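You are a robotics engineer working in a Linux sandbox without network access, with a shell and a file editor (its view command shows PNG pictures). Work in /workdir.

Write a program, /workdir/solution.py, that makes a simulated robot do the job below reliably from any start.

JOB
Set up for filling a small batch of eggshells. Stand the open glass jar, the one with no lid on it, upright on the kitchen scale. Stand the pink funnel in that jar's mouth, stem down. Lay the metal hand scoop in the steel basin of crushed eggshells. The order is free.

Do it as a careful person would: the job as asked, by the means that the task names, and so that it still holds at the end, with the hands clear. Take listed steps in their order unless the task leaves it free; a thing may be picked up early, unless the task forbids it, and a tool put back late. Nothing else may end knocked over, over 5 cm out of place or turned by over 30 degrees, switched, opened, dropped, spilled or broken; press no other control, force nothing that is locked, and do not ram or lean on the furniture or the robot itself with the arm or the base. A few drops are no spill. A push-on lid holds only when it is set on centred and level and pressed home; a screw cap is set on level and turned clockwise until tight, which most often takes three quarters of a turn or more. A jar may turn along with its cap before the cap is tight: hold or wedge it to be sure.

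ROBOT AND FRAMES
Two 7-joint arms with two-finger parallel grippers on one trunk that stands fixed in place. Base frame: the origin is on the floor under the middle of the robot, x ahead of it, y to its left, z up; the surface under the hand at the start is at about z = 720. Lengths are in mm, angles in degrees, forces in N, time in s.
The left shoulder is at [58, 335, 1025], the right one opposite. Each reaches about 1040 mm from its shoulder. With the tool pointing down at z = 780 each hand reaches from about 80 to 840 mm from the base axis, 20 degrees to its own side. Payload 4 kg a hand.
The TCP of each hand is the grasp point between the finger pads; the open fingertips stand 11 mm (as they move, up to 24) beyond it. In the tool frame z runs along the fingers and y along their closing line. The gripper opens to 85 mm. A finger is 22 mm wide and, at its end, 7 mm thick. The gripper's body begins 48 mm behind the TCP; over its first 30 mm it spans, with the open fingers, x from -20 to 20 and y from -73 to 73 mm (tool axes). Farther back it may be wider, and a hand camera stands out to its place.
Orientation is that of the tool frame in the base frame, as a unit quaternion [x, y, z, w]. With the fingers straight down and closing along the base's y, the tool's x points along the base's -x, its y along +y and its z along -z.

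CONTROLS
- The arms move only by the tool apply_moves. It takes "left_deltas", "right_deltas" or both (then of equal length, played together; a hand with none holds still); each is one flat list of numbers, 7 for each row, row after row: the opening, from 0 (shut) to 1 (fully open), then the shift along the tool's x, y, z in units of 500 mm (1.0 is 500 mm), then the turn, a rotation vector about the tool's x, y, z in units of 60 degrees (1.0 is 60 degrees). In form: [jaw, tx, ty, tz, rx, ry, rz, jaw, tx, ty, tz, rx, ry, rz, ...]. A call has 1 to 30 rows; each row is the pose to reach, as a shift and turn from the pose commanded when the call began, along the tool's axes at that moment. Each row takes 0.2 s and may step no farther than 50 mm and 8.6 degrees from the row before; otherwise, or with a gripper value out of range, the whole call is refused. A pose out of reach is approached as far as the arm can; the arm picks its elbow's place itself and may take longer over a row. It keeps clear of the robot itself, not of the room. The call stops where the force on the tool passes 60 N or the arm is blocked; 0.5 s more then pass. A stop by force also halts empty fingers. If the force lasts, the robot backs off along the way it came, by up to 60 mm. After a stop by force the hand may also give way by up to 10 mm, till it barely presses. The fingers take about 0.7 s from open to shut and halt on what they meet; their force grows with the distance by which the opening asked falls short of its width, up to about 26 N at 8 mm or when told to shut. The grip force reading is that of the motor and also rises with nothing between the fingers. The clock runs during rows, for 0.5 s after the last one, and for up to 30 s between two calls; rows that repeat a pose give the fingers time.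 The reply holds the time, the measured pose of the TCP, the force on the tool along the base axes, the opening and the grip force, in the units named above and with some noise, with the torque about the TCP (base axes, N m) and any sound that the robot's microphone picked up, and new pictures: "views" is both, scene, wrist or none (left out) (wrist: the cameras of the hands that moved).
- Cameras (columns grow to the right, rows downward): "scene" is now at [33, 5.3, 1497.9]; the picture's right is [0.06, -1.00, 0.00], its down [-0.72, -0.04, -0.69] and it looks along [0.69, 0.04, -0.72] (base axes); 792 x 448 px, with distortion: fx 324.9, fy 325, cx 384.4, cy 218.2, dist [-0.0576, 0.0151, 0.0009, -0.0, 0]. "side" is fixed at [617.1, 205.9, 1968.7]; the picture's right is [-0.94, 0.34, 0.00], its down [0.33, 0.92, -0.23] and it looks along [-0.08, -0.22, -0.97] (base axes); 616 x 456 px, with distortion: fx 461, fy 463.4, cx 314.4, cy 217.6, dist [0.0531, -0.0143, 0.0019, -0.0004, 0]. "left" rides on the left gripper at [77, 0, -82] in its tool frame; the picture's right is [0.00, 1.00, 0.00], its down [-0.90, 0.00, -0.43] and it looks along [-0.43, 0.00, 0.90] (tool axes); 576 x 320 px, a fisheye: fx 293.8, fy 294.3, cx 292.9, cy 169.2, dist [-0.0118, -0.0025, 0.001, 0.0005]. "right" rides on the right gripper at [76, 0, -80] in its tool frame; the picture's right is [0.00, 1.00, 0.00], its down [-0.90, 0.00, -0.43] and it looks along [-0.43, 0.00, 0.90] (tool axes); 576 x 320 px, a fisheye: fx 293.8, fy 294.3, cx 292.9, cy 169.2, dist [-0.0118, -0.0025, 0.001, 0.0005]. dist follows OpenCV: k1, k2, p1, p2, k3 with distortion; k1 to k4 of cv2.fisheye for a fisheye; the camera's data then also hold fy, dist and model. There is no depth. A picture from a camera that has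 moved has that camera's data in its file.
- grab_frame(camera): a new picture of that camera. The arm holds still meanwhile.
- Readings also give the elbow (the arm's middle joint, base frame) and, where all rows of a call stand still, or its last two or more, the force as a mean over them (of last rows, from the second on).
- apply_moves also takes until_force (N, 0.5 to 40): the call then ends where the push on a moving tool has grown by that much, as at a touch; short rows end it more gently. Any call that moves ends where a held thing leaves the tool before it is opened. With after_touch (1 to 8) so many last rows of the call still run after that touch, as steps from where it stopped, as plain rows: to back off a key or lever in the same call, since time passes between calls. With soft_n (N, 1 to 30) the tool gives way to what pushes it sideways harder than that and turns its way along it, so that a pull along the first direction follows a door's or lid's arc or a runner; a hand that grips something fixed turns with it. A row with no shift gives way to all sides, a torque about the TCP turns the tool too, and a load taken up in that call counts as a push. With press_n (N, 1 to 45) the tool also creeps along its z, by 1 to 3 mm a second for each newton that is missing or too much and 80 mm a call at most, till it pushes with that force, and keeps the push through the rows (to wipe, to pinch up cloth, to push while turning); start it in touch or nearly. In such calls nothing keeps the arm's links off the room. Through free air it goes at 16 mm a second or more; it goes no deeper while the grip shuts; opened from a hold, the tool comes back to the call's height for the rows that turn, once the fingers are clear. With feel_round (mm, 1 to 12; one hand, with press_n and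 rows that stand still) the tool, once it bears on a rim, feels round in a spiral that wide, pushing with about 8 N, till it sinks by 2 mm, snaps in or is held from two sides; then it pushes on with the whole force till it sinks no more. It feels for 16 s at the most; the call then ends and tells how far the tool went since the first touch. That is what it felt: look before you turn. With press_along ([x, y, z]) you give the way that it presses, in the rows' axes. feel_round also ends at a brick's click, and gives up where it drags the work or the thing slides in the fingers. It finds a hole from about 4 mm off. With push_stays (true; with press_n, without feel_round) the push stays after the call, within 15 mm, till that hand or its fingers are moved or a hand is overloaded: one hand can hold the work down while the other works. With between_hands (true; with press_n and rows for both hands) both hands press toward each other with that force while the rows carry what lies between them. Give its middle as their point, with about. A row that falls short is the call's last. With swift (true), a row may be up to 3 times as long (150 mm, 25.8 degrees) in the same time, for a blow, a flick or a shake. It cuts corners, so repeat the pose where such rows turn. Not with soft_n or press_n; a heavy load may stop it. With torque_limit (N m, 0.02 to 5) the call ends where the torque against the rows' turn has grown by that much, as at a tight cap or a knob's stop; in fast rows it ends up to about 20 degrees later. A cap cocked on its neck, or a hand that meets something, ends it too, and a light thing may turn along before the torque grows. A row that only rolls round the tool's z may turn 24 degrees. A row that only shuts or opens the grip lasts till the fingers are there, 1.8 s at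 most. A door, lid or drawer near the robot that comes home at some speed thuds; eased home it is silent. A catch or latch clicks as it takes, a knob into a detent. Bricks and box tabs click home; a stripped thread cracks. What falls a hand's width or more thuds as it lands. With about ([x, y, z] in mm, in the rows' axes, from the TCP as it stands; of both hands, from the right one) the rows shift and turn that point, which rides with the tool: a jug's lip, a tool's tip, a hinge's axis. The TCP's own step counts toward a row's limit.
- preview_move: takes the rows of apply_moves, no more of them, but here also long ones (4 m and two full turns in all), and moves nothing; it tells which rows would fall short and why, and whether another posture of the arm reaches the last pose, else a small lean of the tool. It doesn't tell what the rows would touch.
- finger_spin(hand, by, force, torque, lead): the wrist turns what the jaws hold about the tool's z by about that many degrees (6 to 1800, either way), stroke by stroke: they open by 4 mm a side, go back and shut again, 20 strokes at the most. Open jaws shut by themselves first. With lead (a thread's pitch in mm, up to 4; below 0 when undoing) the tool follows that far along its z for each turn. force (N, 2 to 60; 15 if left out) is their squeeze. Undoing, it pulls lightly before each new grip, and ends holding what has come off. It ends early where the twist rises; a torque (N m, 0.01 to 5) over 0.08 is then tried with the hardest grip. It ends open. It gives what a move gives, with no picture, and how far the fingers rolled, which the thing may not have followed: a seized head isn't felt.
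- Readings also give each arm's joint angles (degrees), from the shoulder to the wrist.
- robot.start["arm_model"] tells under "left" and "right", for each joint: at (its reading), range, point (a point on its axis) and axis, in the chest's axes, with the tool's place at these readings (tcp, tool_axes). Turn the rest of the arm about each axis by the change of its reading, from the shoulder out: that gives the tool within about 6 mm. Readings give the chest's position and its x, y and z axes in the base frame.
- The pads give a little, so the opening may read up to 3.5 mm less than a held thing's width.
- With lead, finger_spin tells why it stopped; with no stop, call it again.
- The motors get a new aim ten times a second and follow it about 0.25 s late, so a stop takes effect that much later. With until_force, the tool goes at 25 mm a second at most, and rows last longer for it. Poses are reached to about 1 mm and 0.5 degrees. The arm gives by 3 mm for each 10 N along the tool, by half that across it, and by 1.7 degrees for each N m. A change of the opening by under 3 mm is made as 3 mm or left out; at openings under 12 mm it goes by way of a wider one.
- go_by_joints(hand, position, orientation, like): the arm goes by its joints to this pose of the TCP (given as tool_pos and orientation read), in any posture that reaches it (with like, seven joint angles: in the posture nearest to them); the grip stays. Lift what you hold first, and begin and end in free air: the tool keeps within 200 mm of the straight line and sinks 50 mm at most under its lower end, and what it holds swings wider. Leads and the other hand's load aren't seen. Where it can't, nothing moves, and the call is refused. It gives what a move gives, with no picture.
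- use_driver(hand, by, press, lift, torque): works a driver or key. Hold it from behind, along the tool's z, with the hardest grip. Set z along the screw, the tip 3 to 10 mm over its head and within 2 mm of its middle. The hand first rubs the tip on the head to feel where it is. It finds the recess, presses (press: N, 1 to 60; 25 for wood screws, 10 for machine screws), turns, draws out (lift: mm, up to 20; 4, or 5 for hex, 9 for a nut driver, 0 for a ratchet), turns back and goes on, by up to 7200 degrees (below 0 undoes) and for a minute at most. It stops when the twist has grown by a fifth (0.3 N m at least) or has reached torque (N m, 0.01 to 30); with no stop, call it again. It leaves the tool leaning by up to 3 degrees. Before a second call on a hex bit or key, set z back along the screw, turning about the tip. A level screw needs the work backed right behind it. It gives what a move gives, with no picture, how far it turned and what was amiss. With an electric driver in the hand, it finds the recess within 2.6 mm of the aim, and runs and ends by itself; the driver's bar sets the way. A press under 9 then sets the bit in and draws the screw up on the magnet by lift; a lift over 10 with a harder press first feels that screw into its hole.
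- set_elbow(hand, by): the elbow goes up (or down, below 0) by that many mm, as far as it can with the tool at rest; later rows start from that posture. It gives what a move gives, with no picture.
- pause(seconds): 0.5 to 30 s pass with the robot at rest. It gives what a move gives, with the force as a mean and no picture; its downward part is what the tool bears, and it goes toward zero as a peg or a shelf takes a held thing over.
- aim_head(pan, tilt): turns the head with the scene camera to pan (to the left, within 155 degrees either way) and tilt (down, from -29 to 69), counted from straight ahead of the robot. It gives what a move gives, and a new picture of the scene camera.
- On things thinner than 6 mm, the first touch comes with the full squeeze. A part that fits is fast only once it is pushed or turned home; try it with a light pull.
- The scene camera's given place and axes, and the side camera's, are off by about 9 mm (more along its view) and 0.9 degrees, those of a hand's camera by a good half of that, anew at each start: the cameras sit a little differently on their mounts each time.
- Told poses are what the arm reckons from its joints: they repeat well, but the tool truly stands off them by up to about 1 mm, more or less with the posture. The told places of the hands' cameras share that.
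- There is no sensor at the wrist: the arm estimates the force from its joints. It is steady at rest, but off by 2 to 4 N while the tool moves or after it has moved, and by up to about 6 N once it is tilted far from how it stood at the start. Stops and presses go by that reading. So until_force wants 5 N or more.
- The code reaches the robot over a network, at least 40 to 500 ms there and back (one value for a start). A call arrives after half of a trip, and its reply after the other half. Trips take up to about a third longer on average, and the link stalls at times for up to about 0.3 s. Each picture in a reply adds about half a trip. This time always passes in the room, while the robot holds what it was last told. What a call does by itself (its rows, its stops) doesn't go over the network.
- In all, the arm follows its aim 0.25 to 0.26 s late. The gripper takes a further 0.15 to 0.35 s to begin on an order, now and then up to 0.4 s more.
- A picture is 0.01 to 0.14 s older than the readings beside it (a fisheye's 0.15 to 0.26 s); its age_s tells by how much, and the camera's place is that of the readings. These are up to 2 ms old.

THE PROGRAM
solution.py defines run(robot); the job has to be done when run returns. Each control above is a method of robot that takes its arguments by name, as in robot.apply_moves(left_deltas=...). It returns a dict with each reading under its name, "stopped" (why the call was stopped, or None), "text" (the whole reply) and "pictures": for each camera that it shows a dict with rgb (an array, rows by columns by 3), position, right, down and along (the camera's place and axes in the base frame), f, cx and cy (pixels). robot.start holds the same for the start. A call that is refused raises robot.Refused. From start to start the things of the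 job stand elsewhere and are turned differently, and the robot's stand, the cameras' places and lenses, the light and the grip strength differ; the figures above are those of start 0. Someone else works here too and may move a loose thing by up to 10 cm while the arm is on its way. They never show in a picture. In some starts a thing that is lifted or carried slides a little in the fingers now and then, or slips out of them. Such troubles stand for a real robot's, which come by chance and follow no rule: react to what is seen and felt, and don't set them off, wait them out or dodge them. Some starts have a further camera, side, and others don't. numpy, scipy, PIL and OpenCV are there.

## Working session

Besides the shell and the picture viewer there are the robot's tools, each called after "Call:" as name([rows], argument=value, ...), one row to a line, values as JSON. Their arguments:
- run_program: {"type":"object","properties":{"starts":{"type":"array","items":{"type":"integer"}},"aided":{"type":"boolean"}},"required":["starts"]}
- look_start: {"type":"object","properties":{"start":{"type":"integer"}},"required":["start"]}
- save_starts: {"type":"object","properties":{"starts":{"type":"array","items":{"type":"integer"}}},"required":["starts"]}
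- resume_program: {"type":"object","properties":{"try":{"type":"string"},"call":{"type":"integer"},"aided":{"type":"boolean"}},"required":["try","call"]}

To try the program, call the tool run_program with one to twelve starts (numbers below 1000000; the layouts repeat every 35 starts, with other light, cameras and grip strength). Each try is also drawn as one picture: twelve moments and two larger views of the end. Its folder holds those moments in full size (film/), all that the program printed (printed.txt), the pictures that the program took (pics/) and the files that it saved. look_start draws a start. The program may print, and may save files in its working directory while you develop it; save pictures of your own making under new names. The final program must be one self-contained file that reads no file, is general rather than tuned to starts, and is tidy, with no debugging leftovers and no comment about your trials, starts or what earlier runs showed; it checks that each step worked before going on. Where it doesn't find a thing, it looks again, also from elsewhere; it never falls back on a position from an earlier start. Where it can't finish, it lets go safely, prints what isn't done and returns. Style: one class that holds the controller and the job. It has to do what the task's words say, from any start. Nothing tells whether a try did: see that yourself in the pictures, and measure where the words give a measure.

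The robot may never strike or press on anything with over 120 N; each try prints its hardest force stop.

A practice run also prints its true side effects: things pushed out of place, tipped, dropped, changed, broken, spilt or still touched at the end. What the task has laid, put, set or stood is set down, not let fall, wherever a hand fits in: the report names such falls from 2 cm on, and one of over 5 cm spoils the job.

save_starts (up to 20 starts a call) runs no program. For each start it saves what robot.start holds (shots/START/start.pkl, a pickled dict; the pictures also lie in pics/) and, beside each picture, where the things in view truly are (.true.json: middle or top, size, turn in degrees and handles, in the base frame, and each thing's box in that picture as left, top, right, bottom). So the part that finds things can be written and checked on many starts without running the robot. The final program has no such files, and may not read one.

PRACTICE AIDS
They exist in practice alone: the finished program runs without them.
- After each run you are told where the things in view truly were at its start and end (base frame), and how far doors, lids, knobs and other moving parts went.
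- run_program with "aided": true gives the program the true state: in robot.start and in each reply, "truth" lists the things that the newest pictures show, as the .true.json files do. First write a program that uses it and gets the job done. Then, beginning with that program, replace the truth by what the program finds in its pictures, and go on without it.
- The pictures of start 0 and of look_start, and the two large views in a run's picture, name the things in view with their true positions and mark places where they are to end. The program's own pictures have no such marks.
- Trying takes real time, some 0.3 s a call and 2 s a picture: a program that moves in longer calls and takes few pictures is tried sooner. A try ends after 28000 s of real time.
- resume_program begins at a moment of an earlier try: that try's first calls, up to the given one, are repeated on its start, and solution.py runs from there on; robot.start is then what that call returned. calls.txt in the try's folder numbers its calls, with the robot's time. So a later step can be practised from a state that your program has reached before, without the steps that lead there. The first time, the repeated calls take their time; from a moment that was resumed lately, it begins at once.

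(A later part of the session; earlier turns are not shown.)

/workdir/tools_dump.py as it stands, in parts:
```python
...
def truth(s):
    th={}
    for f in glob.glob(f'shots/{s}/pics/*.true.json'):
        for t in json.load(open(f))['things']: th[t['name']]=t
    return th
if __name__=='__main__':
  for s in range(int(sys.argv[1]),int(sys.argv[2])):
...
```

View /workdir/z.png

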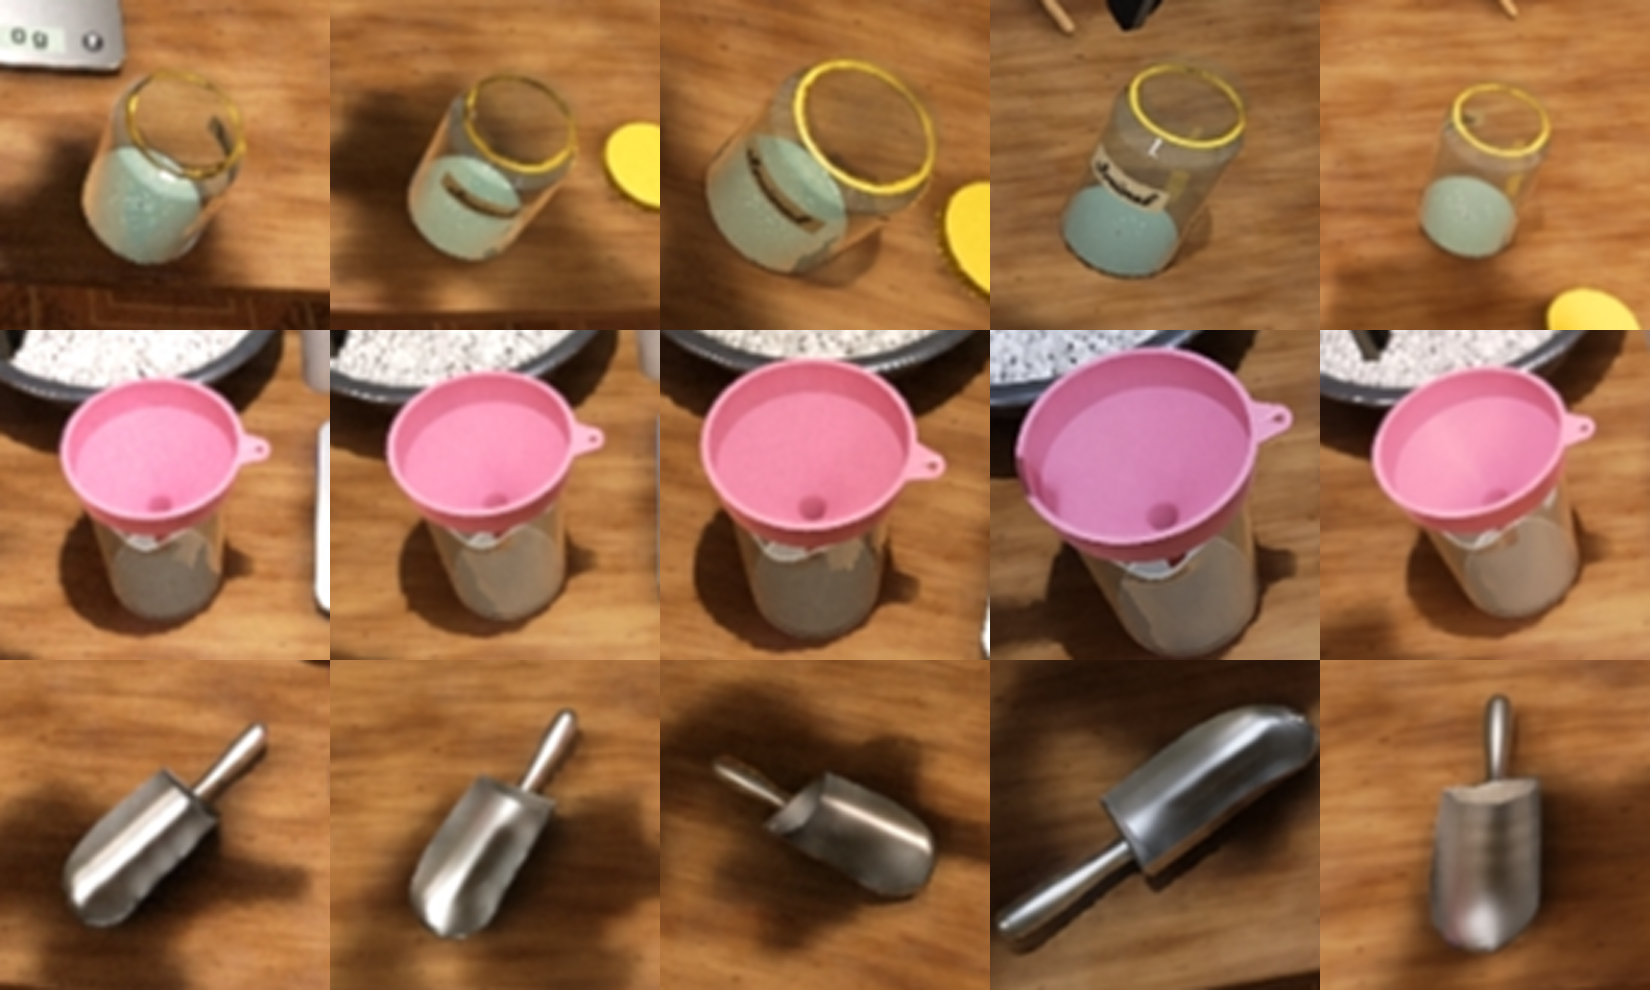

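```bash
mkdir -p /workdir/dev; cd /workdir; cat > dev/base.py <<'E'
import numpy as np, pickle
from scipy.spatial.transform import Rotation as Rot
def down(yaw, tilt=0.0):
    """yaw 0: camera on robot side, fingers closing along y. tilt>0: fingers lean away from camera side... """
    R0=np.array([[-1,0,0],[0,1,0],[0,0,-1.0]])
    return Rot.from_euler('z',yaw,degrees=True).as_matrix()@R0@Rot.from_euler('y',tilt,degrees=True).as_matrix()
class B:
    def __init__(s,robot):
        s.r=robot; s.now=dict(robot.start); s.jaw={'left':1.0,'right':1.0}; s.log=[]
        s.truth={t['name']:t for t in s.T(robot.start)}
    def T(s,r):
        t=r.get('truth',[])
        return t['things'] if isinstance(t,dict) else t
    def take(s,r,tag=''):
        s.now.update(r)
        for t in s.T(r): s.truth[t['name']]=t
        if r.get('pictures'): s.log.append((tag,r))
        return r
    def pose(s,h):
        return np.array(s.now[h+'_tool_pos']),Rot.from_quat(s.now[h+'_orientation']).as_matrix()
    def move(s,h,p=None,R=None,jaw=None,step=45,turn=8,tag='',**kw):
        p0,R0=s.pose(h)
        p=p0 if p is None else np.array(p,float); R=R0 if R is None else R
        if jaw is not None: s.jaw[h]=jaw
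        d=R0.T@(p-p0); w=Rot.from_matrix(R0.T@R).as_rotvec(degrees=True)
        n=int(max(1,np.ceil(np.linalg.norm(d)/step),np.ceil(np.linalg.norm(w)/turn)))
        if n>30:
            s.move(h,(p+p0)/2,R0@Rot.from_rotvec(w/2,degrees=True).as_matrix(),None,step,turn,**{k:v for k,v in kw.items() if k!='views'})
            return s.move(h,p,R,None,step,turn,tag,**kw)
        rows=[]
        for i in range(1,n+1): rows+= [s.jaw[h],*(d*i/n/500),*(w*i/n/60)]
        r=s.take(s.r.apply_moves(**{h+'_deltas':[float(x) for x in rows]},**kw),tag)
        q,Q=s.pose(h)
        print(tag,h,'t',r['time'],'to',p.round(0),'err',(q-p).round(1),round(np.degrees(Rot.from_matrix(R.T@Q).magnitude()),1),'F',r[h+'_wrist_force'],'T',r[h+'_wrist_torque'],'open',r[h+'_opening'],r[h+'_grasp_force'],'J',r[h+'_joint angles'],r['stopped'])
        return r
    def snap(s,c,tag=''):
        return s.take(s.r.grab_frame(camera=c),tag)
    def save(s):
        pickle.dump(s.log,open('log.pkl','wb'))
E
cat > dev/e1.py <<'E'
def run(robot):
    b=B(robot)
    print(type(robot.start.get('truth')), list(b.truth))
    jar=np.array(b.truth['strained jar']['centre']); fun=np.array(b.truth['funnel']['centre'])+[0,12,0]; sc=np.array(b.truth['hand scoop']['centre'])
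    b.move('left',[350,480,1150],down(0)); r=b.move('right',[350,-480,1150],down(0),views='both')
    print(r['text'])
    r=b.take(robot.aim_head(pan=0,tilt=50)); print(r['text'])
    b.move('right',[jar[0],jar[1],1100],down(0)); 
    for z in (1000,920):
        b.move('right',[jar[0]+20,jar[1],z],down(0)); b.snap('right','jar')
    b.move('right',[jar[0]+20,jar[1],950],down(0));
    b.move('right',[jar[0],jar[1]-130,950],down(90)); b.move('right',[jar[0],jar[1]-130,860],down(90,-20)); b.snap('right','jarside')
    b.move('right',[jar[0],jar[1]-120,790],down(90,-45)); b.snap('right','jarside')
    b.move('right',[jar[0],jar[1]-130,1000],down(0)); 
    b.move('right',[590,-100,1000],down(0));b.snap('right','scale')
    b.move('right',[fun[0],fun[1]-170,900],down(90));b.snap('right','funside')
    b.move('right',[fun[0],fun[1]-150,830],down(90,-40));b.snap('right','funside')
    b.move('right',[fun[0],fun[1]-170,1000],down(90));
    b.move('right',[350,-480,1150],down(0))
    b.move('left',[fun[0]+20,fun[1],1050],down(0));b.snap('left','fun')
    b.move('left',[fun[0]+20,fun[1],960],down(0));b.snap('left','fun')
    b.move('left',[800,200,1000],down(0));b.snap('left','basin')
    b.move('left',[800,200,900],down(0));b.snap('left','basin')
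    b.move('left',[700,200,1000],down(0));
    b.move('left',[sc[0],sc[1],1000],down(0));b.snap('left','scoop')
    b.move('left',[sc[0],sc[1],880],down(-31));b.snap('left','scoop')
    b.move('left',[sc[0],sc[1],830],down(-31-90));b.snap('left','scoop')
    b.save()
E
cat dev/base.py dev/e1.py > solution.py
```

```text
(no output)
```

Call:
run_program(starts=[0], aided=true)

```text
start 0: the program ran to its end; ended at 48 s after 38 calls; force stops 0; side effects: none; picture: runs/003_start0/film.png
truly, at the start (base frame, mm): strained jar middle [358.0, -185.0, 799.0], turned -4.0 degrees; kitchen scale pan top [598.0, -100.0, 738.0], turned -90.0 degrees; funnel middle [510.0, 108.0, 834.0], turned -90.0 degrees; hand scoop middle [448.0, 341.0, 741.0], turned -31.0 degrees; steel basin middle [800.0, 200.0, 773.0], turned -90.0 degrees; measuring jug middle [525.0, 120.0, 792.0], turned 0.0 degrees
truly, at the end (base frame, mm): strained jar middle [358.0, -185.0, 799.0], turned -4.0 degrees; kitchen scale pan top [598.0, -100.0, 738.0], turned -90.0 degrees; funnel middle [510.0, 108.0, 834.0], turned -90.0 degrees; hand scoop middle [448.0, 341.0, 741.0], turned -31.0 degrees; steel basin middle [800.0, 200.0, 773.0], turned -90.0 degrees; measuring jug middle [525.0, 120.0, 792.0], turned 0.0 degrees; big vinegar bottle middle [831.0, 493.0, 913.0], turned -46.0 degrees; lid middle [420.0, -460.0, 727.0], turned -90.0 degrees
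truly, parts that move: kitchen scale tare button slides from 0 (shut) to 2 (open) mm: -0 at the start, -0 to -0 on the way, -0 at the end
2.6, 0.1] T [-0.36, -0.04, -0.07] open 85.2 0.0 J [137.8, -90.2, 43.3, 126.0, 59.1, 117.5, 175.4] None
 right t 22.0 to [ 358. -315. 1000.] err [-0.2  0.8 -0.2] 0.4 F [-1.0, 1.2, -1.3] T [-0.29, -0.15, -0.03] open 85.2 0.0 J [124.1, -55.4, 61.5, 115.0, 46.8, 96.8, 109.0] None
 right t 24.2 to [ 590. -100. 1000.] err [0.1 0.1 0.9] 0.3 F [-1.6, 1.9, 0.5] T [-0.36, -0.21, 0.04] open 85.2 0.0 J [174.1, -61.1, 91.4, 59.6, 63.7, 103.1, 123.5] None
 right t 27.1 to [510. -50. 900.] err [11.5 -8.9 16.9] 15.0 F [-1.0, 0.6, -0.1] T [-0.14, -0.11, -0.08] open 85.2 0.1 J [175.4, -77.4, 73.3, 81.0, 79.9, 107.7, 175.3] None
 right t 28.2 to [510. -30. 830.] err [  8.9 -23.7  66.8] 33.1 F [-1.1, 1.2, 0.0] T [-0.13, -0.22, -0.11] open 85.2 0.0 J [173.4, -88.5, 60.4, 88.7, 89.1, 110.7, 175.4] None
 right t 29.1 to [ 510.  -50. 1000.] err [  7.   -3.6 -97.3] 14.1 F [-1.4, 1.1, -0.3] T [-0.14, -0.12, -0.08] open 85.2 0.0 J [175.3, -89.9, 56.7, 88.2, 91.3, 114.8, 175.6] None
 right t 32.1 to [ 350. -480. 1150.] err [-3.   0.7 -0.5] 0.7 F [-0.6, 1.4, -1.6] T [-0.19, 0.04, 0.04] open 85.2 0.1 J [94.1, -43.5, 58.8, 87.7, 39.3, 112.2, 153.3] None
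 left t 35.4 to [ 530.  120. 1050.] err [-0.3  0.6  0.1] 0.1 F [-1.2, -2.2, -0.4] T [0.42, -0.24, -0.09] open 85.2 0.0 J [-5.4, 41.5, -64.3, 66.2, 36.7, 92.2, 129.7] None
 left t 37.5 to [530. 120. 960.] err [ 0.3 -1.   0.7] 0.2 F [-0.1, -0.3, -0.2] T [0.18, -0.05, -0.12] open 85.2 0.0 J [-7.0, 46.1, -62.7, 77.7, 40.6, 80.0, 125.0] None
 left t 40.0 to [ 800.  200. 1000.] err [-73.7 -22.5 -12.3] 0.5 F [0.4, -0.6, 1.1] T [0.1, 0.11, -0.04] open 85.2 0.0 J [12.7, 68.7, -50.6, 1.1, 50.3, 110.4, 166.7] None
 left t 40.9 to [800. 200. 900.] err [-67.9 -19.6  80.7] 0.7 F [-1.8, 0.4, -0.5] T [0.0, -0.31, -0.12] open 85.2 0.0 J [12.4, 69.3, -50.5, 1.2, 50.2, 109.4, 167.0] None
 left t 42.3 to [ 700.  200. 1000.] err [-0.5 -0.1  0.1] 0.3 F [-1.4, -1.0, -0.2] T [0.2, -0.21, -0.05] open 85.2 0.0 J [0.6, 60.7, -59.4, 28.3, 50.4, 102.6, 154.6] None
 left t 44.4 to [ 448.  341. 1000.] err [-0.4 -0.9 -0.1] 0.4 F [0.4, -2.0, -0.7] T [0.32, -0.04, -0.15] open 85.2 0.0 J [-51.9, 35.4, -81.0, 98.4, 36.0, 77.7, 144.3] None
 left t 46.0 to [448. 341. 880.] err [-1.5  0.   0.4] 0.5 F [-1.7, 0.1, 1.0] T [0.15, -0.32, 0.01] open 85.2 0.1 J [-47.5, 49.3, -77.4, 109.9, 52.6, 68.1, 160.9] None
 left t 48.1 to [448. 341. 830.] err [-0.4 -0.8 27.7] 50.7 F [-0.1, -1.0, -0.3] T [0.12, -0.06, -0.03] open 85.2 0.0 J [-39.2, 91.8, -118.9, 111.7, 79.9, 117.4, 175.7] None
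```

```bash
cd /workdir; ls runs/003_start0 runs/003_start0/pics; head -c 4500 runs/003_start0/printed.txt; head -20 runs/003_start0/calls.txt | cut -c1-200
cat > dev/mont.py <<'E'
import sys,cv2,numpy as np
def mont(ims,out,cols=3,scale=1.0,labels=None):
    ims=[cv2.imread(i) if isinstance(i,str) else i for i in ims]
    ims=[cv2.resize(i,None,fx=scale,fy=scale,interpolation=cv2.INTER_CUBIC if scale>1 else cv2.INTER_AREA) for i in ims]
    h=max(i.shape[0] for i in ims); w=max(i.shape[1] for i in ims)
    rows=(len(ims)+cols-1)//cols
    M=np.zeros((rows*h,cols*w,3),np.uint8)
    for k,i in enumerate(ims):
        M[k//cols*h:k//cols*h+i.shape[0],k%cols*w:k%cols*w+i.shape[1]]=i
        if labels: cv2.putText(M,str(labels[k]),(k%cols*w+3,k//cols*h+14),0,0.5,(0,255,0),1)
    cv2.imwrite(out,M)
if __name__=='__main__':
    mont(sys.argv[4:],sys.argv[1],int(sys.argv[2]),float(sys.argv[3]),[s.split('/')[-1] for s in sys.argv[4:]])
E
python3 dev/mont.py v.png 3 1 $(ls runs/003_start0/pics/*.png | grep -v -e scene -e side | tail -n 14)
```

```text
runs/003_start0:
calls.txt
film
film.png
log.pkl
pics
printed.txt
solution.py

runs/003_start0/pics:
000_left.json
000_left.png
000_right.json
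000_right.png
000_scene.json
000_scene.png
000_side.json
000_side.png
002_right.json
002_right.png
002_scene.json
002_scene.png
003_scene.json
003_scene.png
006_right.json
006_right.png
008_right.json
008_right.png
013_right.json
013_right.png
016_right.json
016_right.png
020_right.json
020_right.png
022_right.json
022_right.png
024_right.json
024_right.png
029_left.json
029_left.png
032_left.json
032_left.png
034_left.json
034_left.png
036_left.json
036_left.png
040_left.json
040_left.png
042_left.json
042_left.png
044_left.json
044_left.png
<class 'list'> ['strained jar', 'kitchen scale pan', 'funnel', 'hand scoop', 'steel basin', 'measuring jug']
 left t 3.1 to [ 350.  480. 1150.] err [-0.9 -0.3  1. ] 0.4 F [-1.3, -1.0, 0.6] T [0.13, -0.2, 0.09] open 85.2 0.1 J [-90.5, 29.7, -103.7, 84.2, 29.2, 101.5, 171.2] None
 right t 7.0 to [ 350. -480. 1150.] err [ 0.9 -0.2 -0.6] 0.3 F [-1.1, 1.3, 0.6] T [-0.22, -0.08, -0.04] open 85.2 0.0 J [84.8, -31.0, 70.7, 87.1, 29.5, 102.3, 169.9] None
time: 7.0
left_tool_pos: [349.4, 479.9, 1150.0]
left_orientation: [-0.001, 1.0, 0.0, 0.0]
left_wrist_force: [-0.9, -1.8, 0.1]
left_wrist_torque: [0.39, -0.14, 0.09]
left_opening: 85.2
left_grasp_force: 0.1
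left_joint angles: [-90.1, 29.5, -103.2, 84.3, 29.3, 101.5, 171.2]
left_elbow: [47.0, 531.9, 1393.9]
right_tool_pos: [350.9, -480.2, 1149.4]
right_orientation: [0.0, 1.0, 0.003, 0.0]
right_wrist_force: [-1.1, 1.3, 0.6]
right_wrist_torque: [-0.22, -0.08, -0.04]
right_opening: 85.2
right_grasp_force: 0.0
right_joint angles: [84.8, -31.0, 70.7, 87.1, 29.5, 102.3, 169.9]
right_elbow: [49.9, -541.0, 1389.1]
right joints allow a turn about the tool's z of: [360.0, -20.0]
chest position: [0.0, 0.2, 1025.1]
chest axes: [[1.0, 0.0, 0.0], [0.0, 1.0, -0.0001], [0.0, 0.0001, 1.0]]
head pan, tilt: [3.4, 46.2]
time: 8.2
left_tool_pos: [349.3, 479.7, 1150.1]
left_orientation: [-0.001, 1.0, 0.0, 0.0]
left_wrist_force: [-0.9, -1.3, 0.8]
left_wrist_torque: [0.26, -0.14, 0.09]
left_opening: 85.2
left_grasp_force: 0.1
left_joint angles: [-90.0, 29.5, -103.2, 84.3, 29.3, 101.5, 171.2]
left_elbow: [47.0, 531.9, 1393.9]
right_tool_pos: [350.5, -479.9, 1149.9]
right_orientation: [0.001, 1.0, 0.0, 0.0]
right_wrist_force: [-1.3, 1.7, 0.3]
right_wrist_torque: [-0.3, -0.12, -0.15]
right_opening: 85.2
right_grasp_force: 0.0
right_joint angles: [84.6, -30.7, 70.5, 87.2, 29.5, 102.2, 169.8]
right_elbow: [50.0, -540.2, 1390.1]
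chest position: [-0.1, 0.1, 1025.1]
chest axes: [[1.0, 0.0, 0.0], [0.0, 1.0, 0.0], [0.0, 0.0, 1.0]]
head pan, tilt: [0.0, 50.0]
 right t 10.7 to [ 358. -185. 1100.] err [-1.9  0.3  0.8] 0.1 F [-0.7, 1.0, 1.0] T [-0.36, -0.12, -0.06] open 85.2 0.1 J [126.5, -7.1, 94.4, 95.6, 7.2, 83.9, 147.1] None
 right t 12.0 to [ 378. -185. 1000.] err [ 0.8  0.4 -1. ] 0.5 F [-1.1, 1.1, 0.9] T [-0.16, -0.11, -0.1] open 85.2 0.0 J [145.6, -18.8, 107.8, 107.4, 19.5, 68.1, 135.9] None
 right t 13.1 to [ 378. -185.  920.] err [ 0.2  0.3 -0.1] 0.3 F [-1.0, -0.4, 0.8] T [0.09, -0.06, 0.04] open 85.2 0.1 J [153.8, -25.6, 116.1, 116.5, 28.0, 55.0, 127.7] None
 right t 13.9 to [ 378. -185.  950.] err [ 0.1 -0.5  0.2] 0.5 F [-1.4, 0.5, -0.6] T [-0.05, -0.23, -0.1] open 85.2 0.1 J [149.5, -22.9, 111.5, 113.7, 24.7, 59.7, 130.5] None
 right t 17.1 to [ 358. -315.  950.] err [-0.5  1.5  0.5] 0.5 F [-1.7, 0.5, 0.6] T [-0.12, -0.12, -0.01] open 85.2 0.0 J [140.1, -78.7, 48.4, 121.2, 55.6, 117.3, 175.5] None
 right t 18.1 to [ 358. -315.  860.] err [-2.2  1.9 59.7] 13.4 F [-0.5, 2.6, 0.2] T [-0.5, -0.06, -0.07] open 85.2 0.2 J [138.2, -87.5, 44.6, 125.0, 58.4, 117.4, 175.7] None
 right t 18.9 to [ 358. -305.  790.] err [ -3.3  -6.3 122.1] 36.2 F [-0.7, 2.6, 0.1] T [-0.36, -0.04, -0.07] open 85.2 0.0 J [137.8, -90.2, 43.3, 126.0, 59.1, 117.5, 175.4] None
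 right t 22.0 to [ 358. -315. 1000.] err [-0.2  0.8 -0.2] 0.4 F [-1.0, 1.2, -1.3] T [-0.29, -0.15, -0.03] open 85.2 0.0 J [124.1, -55.4, 61.5, 115.0, 46.8, 96.8, 109.0] None
 right t 24.2 to [ 590. -100. 1000.] err [0.1 0.1 0.9] 0.3 F [-1.6, 1.9, 0.5] T [-0.36, -0.21, 0.04] open 85.2 0.0 J [174.1, -61.1, 91.4, 59.6, 63.7, 103.1, 123.5] None
 right t 27.1 to [510. -50. 900.] err [11.5 -8.9 16.9] 15.0 F [-1.0, 0.6, -0.1] T [-0.14, -0.11, -0.08] open 85.2 0.1 J [175.4, -77.4, 73.3, 81.0, 79.9, 107.7, 175.3] None
 right t 28.2 to [510. -30. 830.] err [  8.9 -23.7  66.8] 33.1 F [-1.1, 1.2, 0.0] T [-0.13, -0.22, -0.11] open 85.2 0.0 J [173.4, -88.5, 60.4, 88.7, 89.1, 110.7, 175.4] None
 right t 29.1 to [ 510.  -50. 1000.] err [  7.   -3.6 -97.3] 14.1 F [-1.4, 1.1, -0.3] T [-0.14, -0.12, -0.08] open 85.2 0.0 J [175.3, -89.9, 56.7, 88.2, 91.3, 114.8, 175.6] None
 right t 32.1 to [ 350. -480. 1150.] err [-3.   0.7 -0.5] 0.7 F [-0.6, 1.4, -1.6] T [-0.19, 0.04, 0.04] open 85.2 0.1 J [94.1, -43.5, 58.8, 87.7, 39.3, 112.2, 153.3] None
 left t 35.4 to [ 530.  120. 1050.] err [-0.3  0.6  0.1] 0.1 F [-1.2, -2.2, -0.4] T [0.42, -0.24, -0.09] open 85.2 0.0 J [-5.4, 41.5, -64.3, 66.2, 36.7, 92.2, 129.7] None
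 left t 37.5 to [530. 120. 960.] err [ 0.3 -1.   0.7] 0.2 F [-0.1, -0.3, -0.1 3.1 s apply_moves
2 7.0 s apply_moves
3 8.2 s aim_head
4 10.7 s apply_moves
5 12.0 s apply_moves
6 12.1 s grab_frame
7 13.1 s apply_moves
8 13.1 s grab_frame
9 13.9 s apply_moves
10 17.1 s apply_moves
11 18.1 s apply_moves
12 18.1 s grab_frame
13 18.9 s apply_moves
14 19.0 s grab_frame
15 22.0 s apply_moves
16 24.2 s apply_moves
17 24.2 s grab_frame
18 27.1 s apply_moves
19 27.2 s grab_frame
20 28.2 s apply_moves
```

View /workdir/v.png

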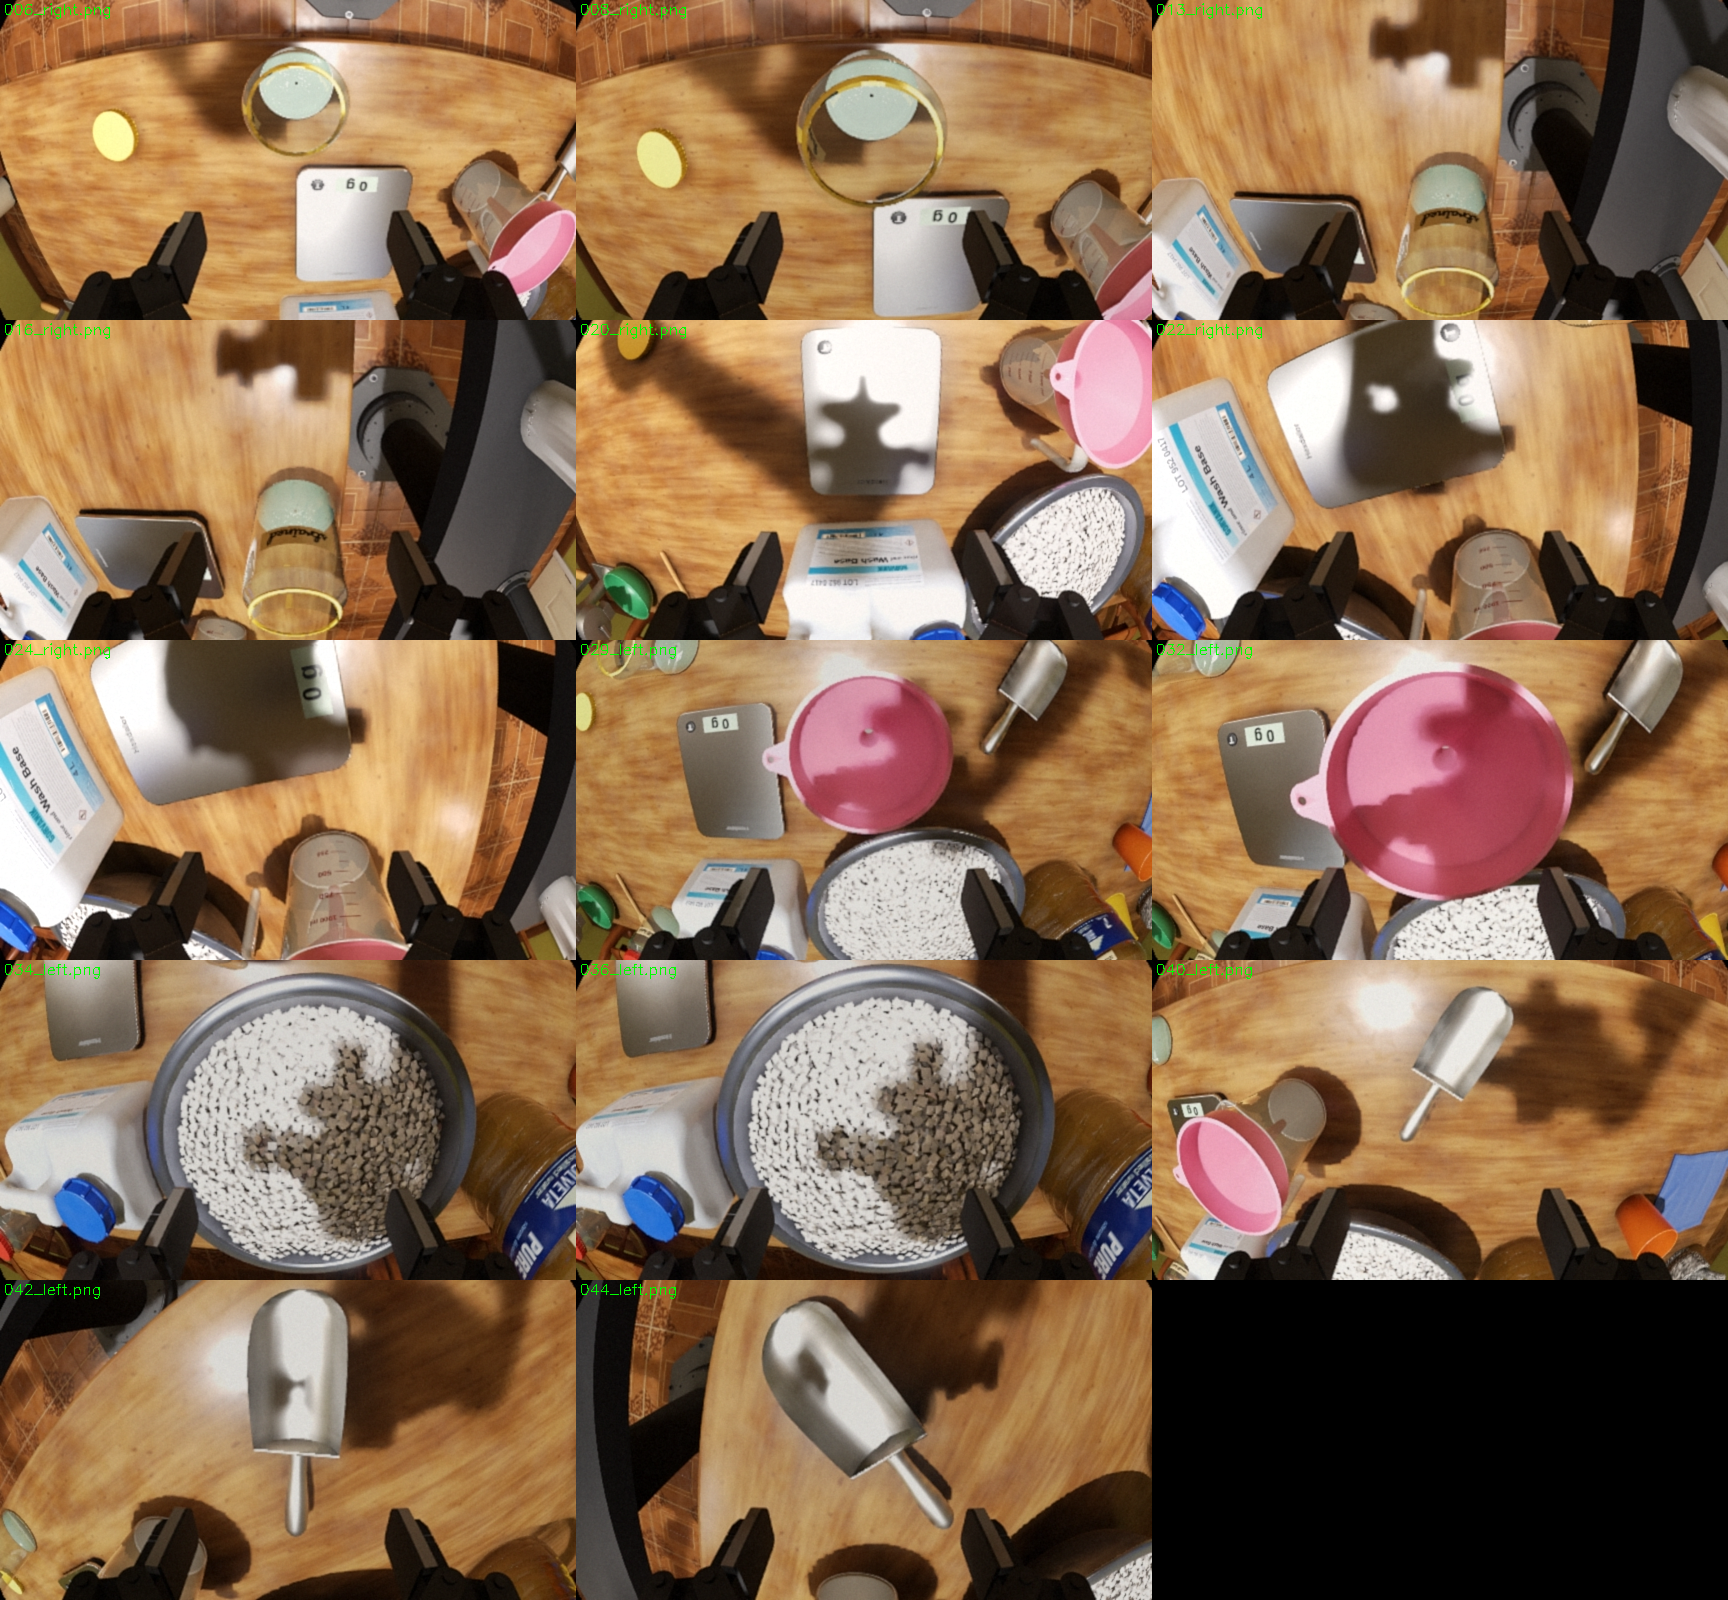

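```bash
cd /workdir; cat > dev/cam.py <<'E'
import numpy as np, cv2, json
def load(path):
    c=json.load(open(path[:-4]+'.json')); c={k:(np.array(v) if isinstance(v,list) else v) for k,v in c.items()}
    c['rgb']=cv2.imread(path)[:,:,::-1].copy(); return c
def project(c,P):
    P=np.asarray(P,float); d=P-c['position']; x=d@c['right']; y=d@c['down']; z=d@c['along']; k=c['dist']
    if c['model']=='fisheye':
        r=np.hypot(x,y)+1e-9; t=np.arctan2(r,z); t2=t*t; s=t*(1+t2*(k[0]+t2*(k[1]+t2*(k[2]+t2*k[3]))))/r; u=x*s; v=y*s
    else:
        a=x/z;b=y/z;r2=a*a+b*b;s=1+r2*(k[0]+r2*(k[1]+r2*k[4])); u=a*s+2*k[2]*a*b+k[3]*(r2+2*a*a); v=b*s+k[2]*(r2+2*b*b)+2*k[3]*a*b
    return np.stack([c['cx']+c['f']*u,c['cy']+c['fy']*v],-1)
def ortho(c,o,ex,ey,w,h,res):
    gx,gy=np.meshgrid((np.arange(w)-w/2)*res,(np.arange(h)-h/2)*res)
    P=np.array(o)+gx[...,None]*np.array(ex)+gy[...,None]*np.array(ey)
    uv=project(c,P).astype(np.float32)
    return cv2.remap(np.ascontiguousarray(c['rgb'][:,:,::-1]),uv[...,0],uv[...,1],cv2.INTER_CUBIC)
def grid(im,res,step=10):
    im=im.copy();h,w=im.shape[:2];o=im.copy()
    for k in range(-40,41):
        col=(255,0,0) if k%5==0 else (0,255,0)
        x=int(w/2+k*step/res);y=int(h/2+k*step/res)
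        cv2.line(o,(x,0),(x,h),col,1);cv2.line(o,(0,y),(w,y),col,1)
    return cv2.addWeighted(im,.75,o,.25,0)
E
cd dev; python3 -c "
from cam import *; from mont import mont
d='../runs/003_start0/pics/'
L=lambda n:load(d+n+'.png')
a=[]
a.append(grid(ortho(L('008_right'),[358,-185,878],[0,1,0],[1,0,0],520,520,.25),.25))
a.append(grid(ortho(L('006_right'),[358,-185,878],[0,1,0],[1,0,0],520,520,.25),.25))
a.append(grid(ortho(L('016_right'),[358,-185,800],[1,0,0],[0,0,-1],520,520,.4),.4))
a.append(grid(ortho(L('032_left'),[510,120,904],[0,1,0],[1,0,0],520,520,.4),.4))
y=np.radians(-31);e=np.array([np.cos(y),np.sin(y),0]);n=np.array([-e[1],e[0],0])
a.append(grid(ortho(L('042_left'),[448,341,750],n,e,520,520,.5),.5))
a.append(grid(ortho(L('034_left'),[800,200,826],[0,1,0],[1,0,0],520,520,.8),.8))
mont(a,'../v.png',3)
"
```

```text
(no output)
```

View /workdir/v.png

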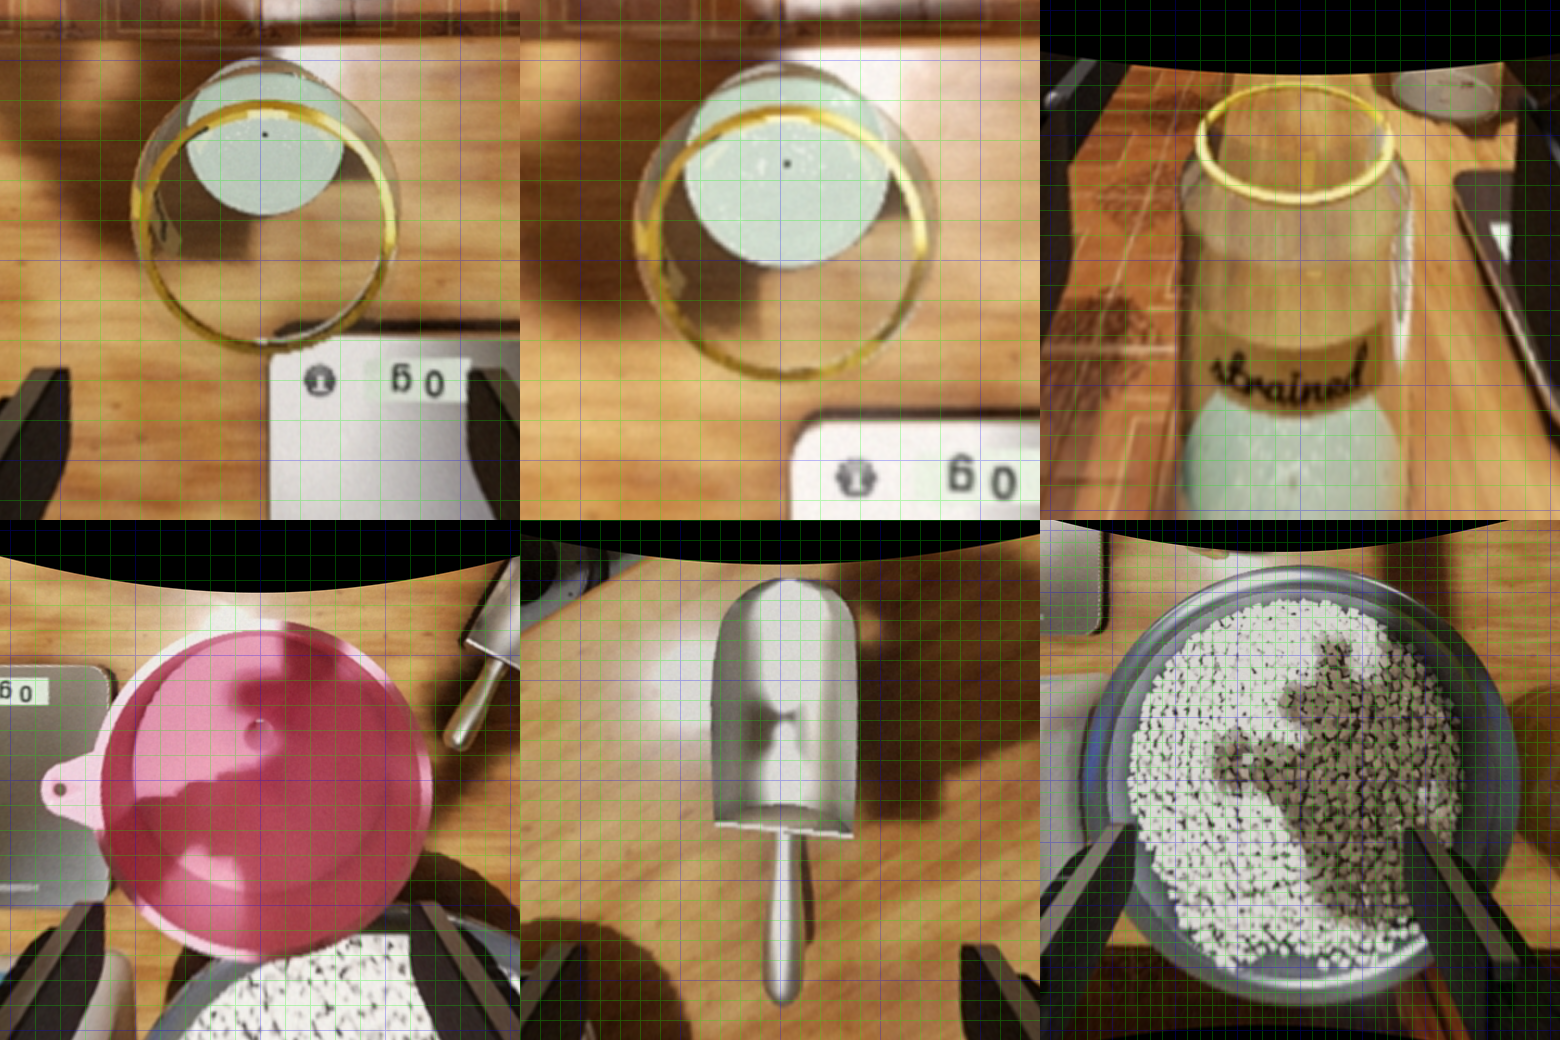

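```bash
cd /workdir; cat > dev/kin.py <<'E'
import numpy as np, pickle
from scipy.spatial.transform import Rotation as Rot
def rod(a,t):
    K=np.array([[0,-a[2],a[1]],[a[2],0,-a[0]],[-a[1],a[0],0]]); return np.eye(3)+np.sin(t)*K+(1-np.cos(t))*K@K
class Arm:
    def __init__(s,start,h):
        m=start['arm_model'][h]; C=np.array(start['chest axes']).T; o=np.array(start['chest position'])
        s.at=np.array(m['at']); s.lo,s.hi=np.array(m['range']).T
        s.pt=np.array(m['point'])@C.T+o; s.ax=np.array(m['axis'])@C.T; s.ax/=np.linalg.norm(s.ax,axis=1)[:,None]
        s.tcp=C@m['tcp']+o; s.R=C@np.array(m['tool_axes']).T
    def fk(s,q):
        R=np.eye(3); t=np.zeros(3); P=[];A=[]
        for p,a,d in zip(s.pt,s.ax,np.radians(q-s.at)):
            P.append(R@p+t);A.append(R@a); Q=rod(a,d); t=t+R@(p-Q@p); R=R@Q
        return R@s.tcp+t,R@s.R,np.array(P),np.array(A)
    def ik(s,p,R,q,rest=None,n=60):
        q=np.array(q,float)
        for i in range(n):
            x,X,P,A=s.fk(q); e=np.r_[(p-x)/300,Rot.from_matrix(R@X.T).as_rotvec()]
            J=np.vstack([np.cross(A,x-P).T/300,A.T]); Ji=J.T@np.linalg.inv(J@J.T+1e-3*np.eye(6))
            dq=Ji@e
            if rest is not None and i<n-10: dq+=(np.eye(7)-Ji@J)@np.radians(rest-q)*0.2
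            dq*=min(1,.3/(np.abs(dq).max()+1e-9)); q=np.clip(q+np.degrees(dq),s.lo,s.hi)
        x,X,P,A=s.fk(q)
        return q,np.linalg.norm(p-x),np.degrees(Rot.from_matrix(R@X.T).magnitude())
E
cd dev; python3 -c "
from kin import *; from base import down
np.set_printoptions(precision=1,suppress=True,linewidth=150)
st=pickle.load(open('../shots/0/start.pkl','rb'))
for h in ('left','right'):
    a=Arm(st,h); x,X,P,A=a.fk(np.zeros(7)); print(h,x,'\n',X,'\n',P,'\n',A)
log=pickle.load(open('../runs/003_start0/log.pkl','rb'))
a=Arm(st,'right')
for tag,r in log[:8]:
    if 'right_joint angles' in r: print(a.fk(np.array(r['right_joint angles']))[0]-r['right_tool_pos'])
print(log[3][1].keys(), log[3][1]['text'])
for s in range(0,35,2):
    st=pickle.load(open(f'../shots/{s}/start.pkl','rb')); print(st['left_joint angles'],st['right_joint angles'],st['left_orientation'],st['right_orientation'],st['pictures']['scene']['f'],st['pictures']['left']['f'],st['pictures']['right']['f'],st['left_opening'])
"
```

```text
left [  59.9  328.8 2069.7] 
 [[-1. -0.  0.]
 [ 0. -1. -0.]
 [ 0. -0.  1.]] 
 [[  60.   330.1  896.7]
 [  59.9  335.5 1025.1]
 [  60.   341.8 1235.5]
 [  60.   335.5 1445.8]
 [  60.   329.1 1654.2]
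 [  59.9  328.9 1760.2]
 [  59.9  328.7 1927.7]] 
 [[ 0.  0. -1.]
 [ 0.  1.  0.]
 [-0. -0.  1.]
 [ 0.  1. -0.]
 [ 0. -0.  1.]
 [ 0.  1.  0.]
 [ 0. -0.  1.]]
right [  60.1 -328.6 2069.8] 
 [[-1. -0.  0.]
 [ 0. -1.  0.]
 [ 0.  0.  1.]] 
 [[  59.8 -329.9  896.7]
 [  59.8 -335.3 1025.1]
 [  59.8 -341.7 1235.5]
 [  59.8 -335.3 1445.9]
 [  59.9 -328.9 1654.3]
 [  59.9 -328.7 1760.3]
 [  60.  -328.6 1927.7]] 
 [[ 0.  0.  1.]
 [ 0.  1.  0.]
 [-0.  0. -1.]
 [ 0.  1.  0.]
 [ 0. -0. -1.]
 [ 0.  1. -0.]
 [-0. -0. -1.]]
[-0.2 -0.2  0.1]
[0.1 0.2 0.3]
dict_keys(['stopped', 'text', 'taken', 'truth', 'pictures']) taken
[-18.2, 10.2, -43.7, 84.8, 7.0, 87.9, 154.5] [34.0, 9.0, -2.9, 71.3, 0.5, 99.8, 143.1] [-0.001, 1.0, 0.0, 0.0] [0.001, 1.0, 0.0, 0.0] 324.9 293.8 293.8 85.2
[-10.4, 10.0, -35.3, 85.3, 5.8, 86.6, 155.1] [-16.9, 17.6, -53.4, 84.5, 14.1, 85.0, 143.5] [0.0, 1.0, 0.0, 0.0] [0.001, 1.0, 0.0, 0.0] 336.3 293.8 293.8 85.1
[119.1, -30.1, 82.7, 83.9, 30.3, 98.9, 147.7] [40.1, 13.5, -0.7, 72.9, 0.2, 93.6, 139.3] [0.001, 1.0, 0.0, 0.0] [-0.001, 1.0, 0.0, 0.0] 376.1 293.8 293.8 85.3
[-16.2, 12.6, -47.0, 74.3, 9.3, 96.9, 151.0] [33.9, 3.9, 2.2, 74.7, -0.1, 101.5, 148.2] [0.0, 1.0, 0.0, 0.0] [0.0, 1.0, -0.001, -0.001] 344.6 293.8 293.8 85.2
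[-28.8, 13.6, -60.4, 81.8, 11.8, 91.3, 149.4] [59.3, 15.0, 26.0, 68.1, -6.7, 98.3, 144.9] [0.0, 1.0, -0.001, 0.001] [0.0, 1.0, 0.001, -0.001] 309.8 293.8 293.8 85.1
[-13.8, 7.4, -34.5, 87.7, 4.1, 86.3, 159.1] [17.8, 2.1, -13.6, 82.0, 0.5, 95.9, 148.7] [-0.001, 1.0, 0.0, -0.001] [0.0, 1.0, 0.0, 0.0] 388.3 293.8 293.8 85.1
[1.8, 6.6, -17.4, 75.6, 2.0, 98.0, 161.1] [-2.1, 15.9, -36.6, 77.5, 9.4, 89.6, 146.5] [0.0, 1.0, 0.0, 0.001] [0.0, 1.0, 0.0, 0.001] 300.5 293.8 293.8 85.1
[121.7, -28.8, 72.1, 89.4, 27.7, 99.0, 132.7] [31.1, 8.6, -6.6, 78.6, 1.0, 92.8, 142.5] [-0.001, 1.0, 0.0, 0.001] [0.0, 1.0, 0.0, 0.0] 383.7 293.8 293.8 85.2
[31.8, 2.7, 0.5, 79.7, 0.0, 97.6, 148.7] [20.1, 1.3, -10.2, 81.5, 0.2, 97.2, 149.8] [0.0, 1.0, 0.001, 0.0] [0.0, 1.0, 0.0, 0.0] 314.2 293.8 293.8 85.2
[1.0, 15.7, -33.1, 74.5, 8.5, 92.1, 147.3] [2.1, 14.9, -30.7, 72.9, 7.6, 94.2, 148.5] [0.0, 1.0, 0.0, 0.0] [0.001, 1.0, 0.0, 0.0] 317.2 293.8 293.8 85.2
[-29.9, 22.9, -57.5, 80.5, 19.1, 86.7, 153.6] [17.5, 22.3, -21.8, 76.0, 8.1, 83.2, 141.2] [0.001, 1.0, -0.001, 0.001] [0.0, 1.0, 0.001, 0.0] 373.6 293.8 293.8 85.1
[129.9, -23.3, 86.8, 89.1, 23.2, 92.1, 137.5] [-22.5, 4.6, 17.4, 83.9, -1.4, 91.7, -140.2] [0.0, 1.0, 0.0, 0.0] [0.0, 1.0, 0.0, 0.0] 388.9 293.8 293.8 85.1
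[9.1, 8.2, -11.7, 84.9, 1.7, 87.1, 159.2] [18.0, 22.7, -21.7, 75.4, 8.3, 83.4, 140.8] [0.0, 1.0, 0.0, 0.0] [0.001, 1.0, 0.0, 0.0] 305.2 293.8 293.8 85.3
[31.6, 4.1, -1.2, 80.2, 0.1, 95.8, 147.3] [32.5, 4.7, -0.3, 75.0, 0.0, 100.4, 147.1] [0.0, 1.0, 0.0, 0.0] [0.001, 1.0, 0.0, 0.0] 376.7 293.8 293.8 85.1
[-0.3, 4.7, -16.8, 80.9, 1.4, 94.6, 163.6] [14.7, 19.1, -21.9, 70.7, 7.0, 91.4, 144.7] [0.0, 1.0, 0.0, 0.0] [0.0, 1.0, 0.001, 0.0] 392.0 293.8 293.8 85.2
[-43.1, 19.1, -82.1, 82.4, 19.0, 94.6, 143.1] [15.5, 20.3, -22.9, 68.5, 7.8, 92.5, 143.2] [0.0, 1.0, 0.0, 0.0] [0.002, 1.0, 0.0, 0.002] 384.8 293.8 293.8 85.2
[24.6, -0.9, -3.4, 82.2, 0.0, 98.6, 151.9] [35.6, 10.2, -2.5, 70.6, 0.5, 99.2, 142.0] [0.0, 1.0, 0.0, 0.0] [0.0, 1.0, 0.0, 0.0] 322.6 293.8 293.8 85.2
[-29.2, 12.6, -60.1, 73.8, 11.0, 99.7, 151.7] [3.5, 17.9, -33.3, 76.1, 9.7, 88.7, 144.3] [0.001, 1.0, 0.0, -0.001] [0.0, 1.0, 0.0, 0.0] 365.8 293.8 293.8 85.1
```

```bash
cd /workdir; cat > dev/e2.py <<'E'
def run(robot):
    b=B(robot)
    jar=np.array(b.truth['strained jar']['centre']); fun=np.array(b.truth['funnel']['centre'])+[0,12,0]; sc=np.array(b.truth['hand scoop']['centre'])
    r=b.take(robot.go_by_joints(hand='right',position=[450,-400,1100],orientation=list(Rot.from_matrix(down(180)).as_quat()),like=[0,10,0,80,0,90,0])); print(r['text'])
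    r=b.take(robot.go_by_joints(hand='left',position=[450,400,1100],orientation=list(Rot.from_matrix(down(180)).as_quat()),like=[0,10,0,80,0,90,0])); print(r['text'])
    r=robot.preview_move(right_deltas=[1,0.5,0,0,0,0,0, 1,1.5,0,0,0,0,0, 1,0,0,0,0,0,3.5]); print(r)
    r=robot.preview_move(right_deltas=[1,0.1,0,0,0,0,0]); print(r)
    b.move('right',[jar[0]-150,jar[1],1000],down(180,25)); b.snap('right','jar')
    b.move('right',[jar[0]-130,jar[1],900],down(180,60)); b.snap('right','jar')
    b.move('right',[jar[0]-110,jar[1],830],down(180,85)); b.snap('right','jar')
    b.move('right',[jar[0]-80,jar[1],800],down(180,95)); b.snap('right','jar')
    b.move('right',[jar[0]-130,jar[1],950],down(180,40));
    b.move('right',[jar[0]-20,jar[1],960],down(180,25)); b.snap('right','jar')
    b.move('right',[jar[0]-36,jar[1],920],down(180,0),jaw=0); b.snap('right','shut')
    b.take(robot.pause(seconds=1))
    r=b.move('right',[jar[0]-36,jar[1],850],down(180,0),until_force=5,step=3); print(r['text']); b.snap('right','touch')
    b.move('right',[jar[0]-36,jar[1],920],down(180,0))
    b.move('right',[jar[0]-200,jar[1],920],down(180,0))
    b.move('right',[jar[0]-200,jar[1],770],down(180,0))
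    r=b.move('right',[jar[0]-200,jar[1],720],down(180,0),until_force=5,step=3); print(r['text'])
    b.move('right',[jar[0]-200,jar[1],1000],down(180,0),jaw=1)
    b.move('left',[750,200,950],down(180,15),jaw=0); b.snap('left','basin')
    b.move('left',[780,200,860],down(180,15))
    r=b.move('left',[780,200,770],down(180,15),until_force=5,step=3); print(r['text']); b.snap('left','basin')
    b.move('left',[750,200,1000],down(180,15))
    b.move('left',[fun[0],fun[1],1000],down(180,0))
    b.move('left',[fun[0],fun[1]+55,1000],down(180,0),jaw=1); b.snap('left','fun')
    b.move('left',[fun[0]-40,fun[1],1000],down(180,25),jaw=1); b.snap('left','fun')
    b.save()
E
cat dev/base.py dev/e2.py > solution.py
```

```text
(no output)
```

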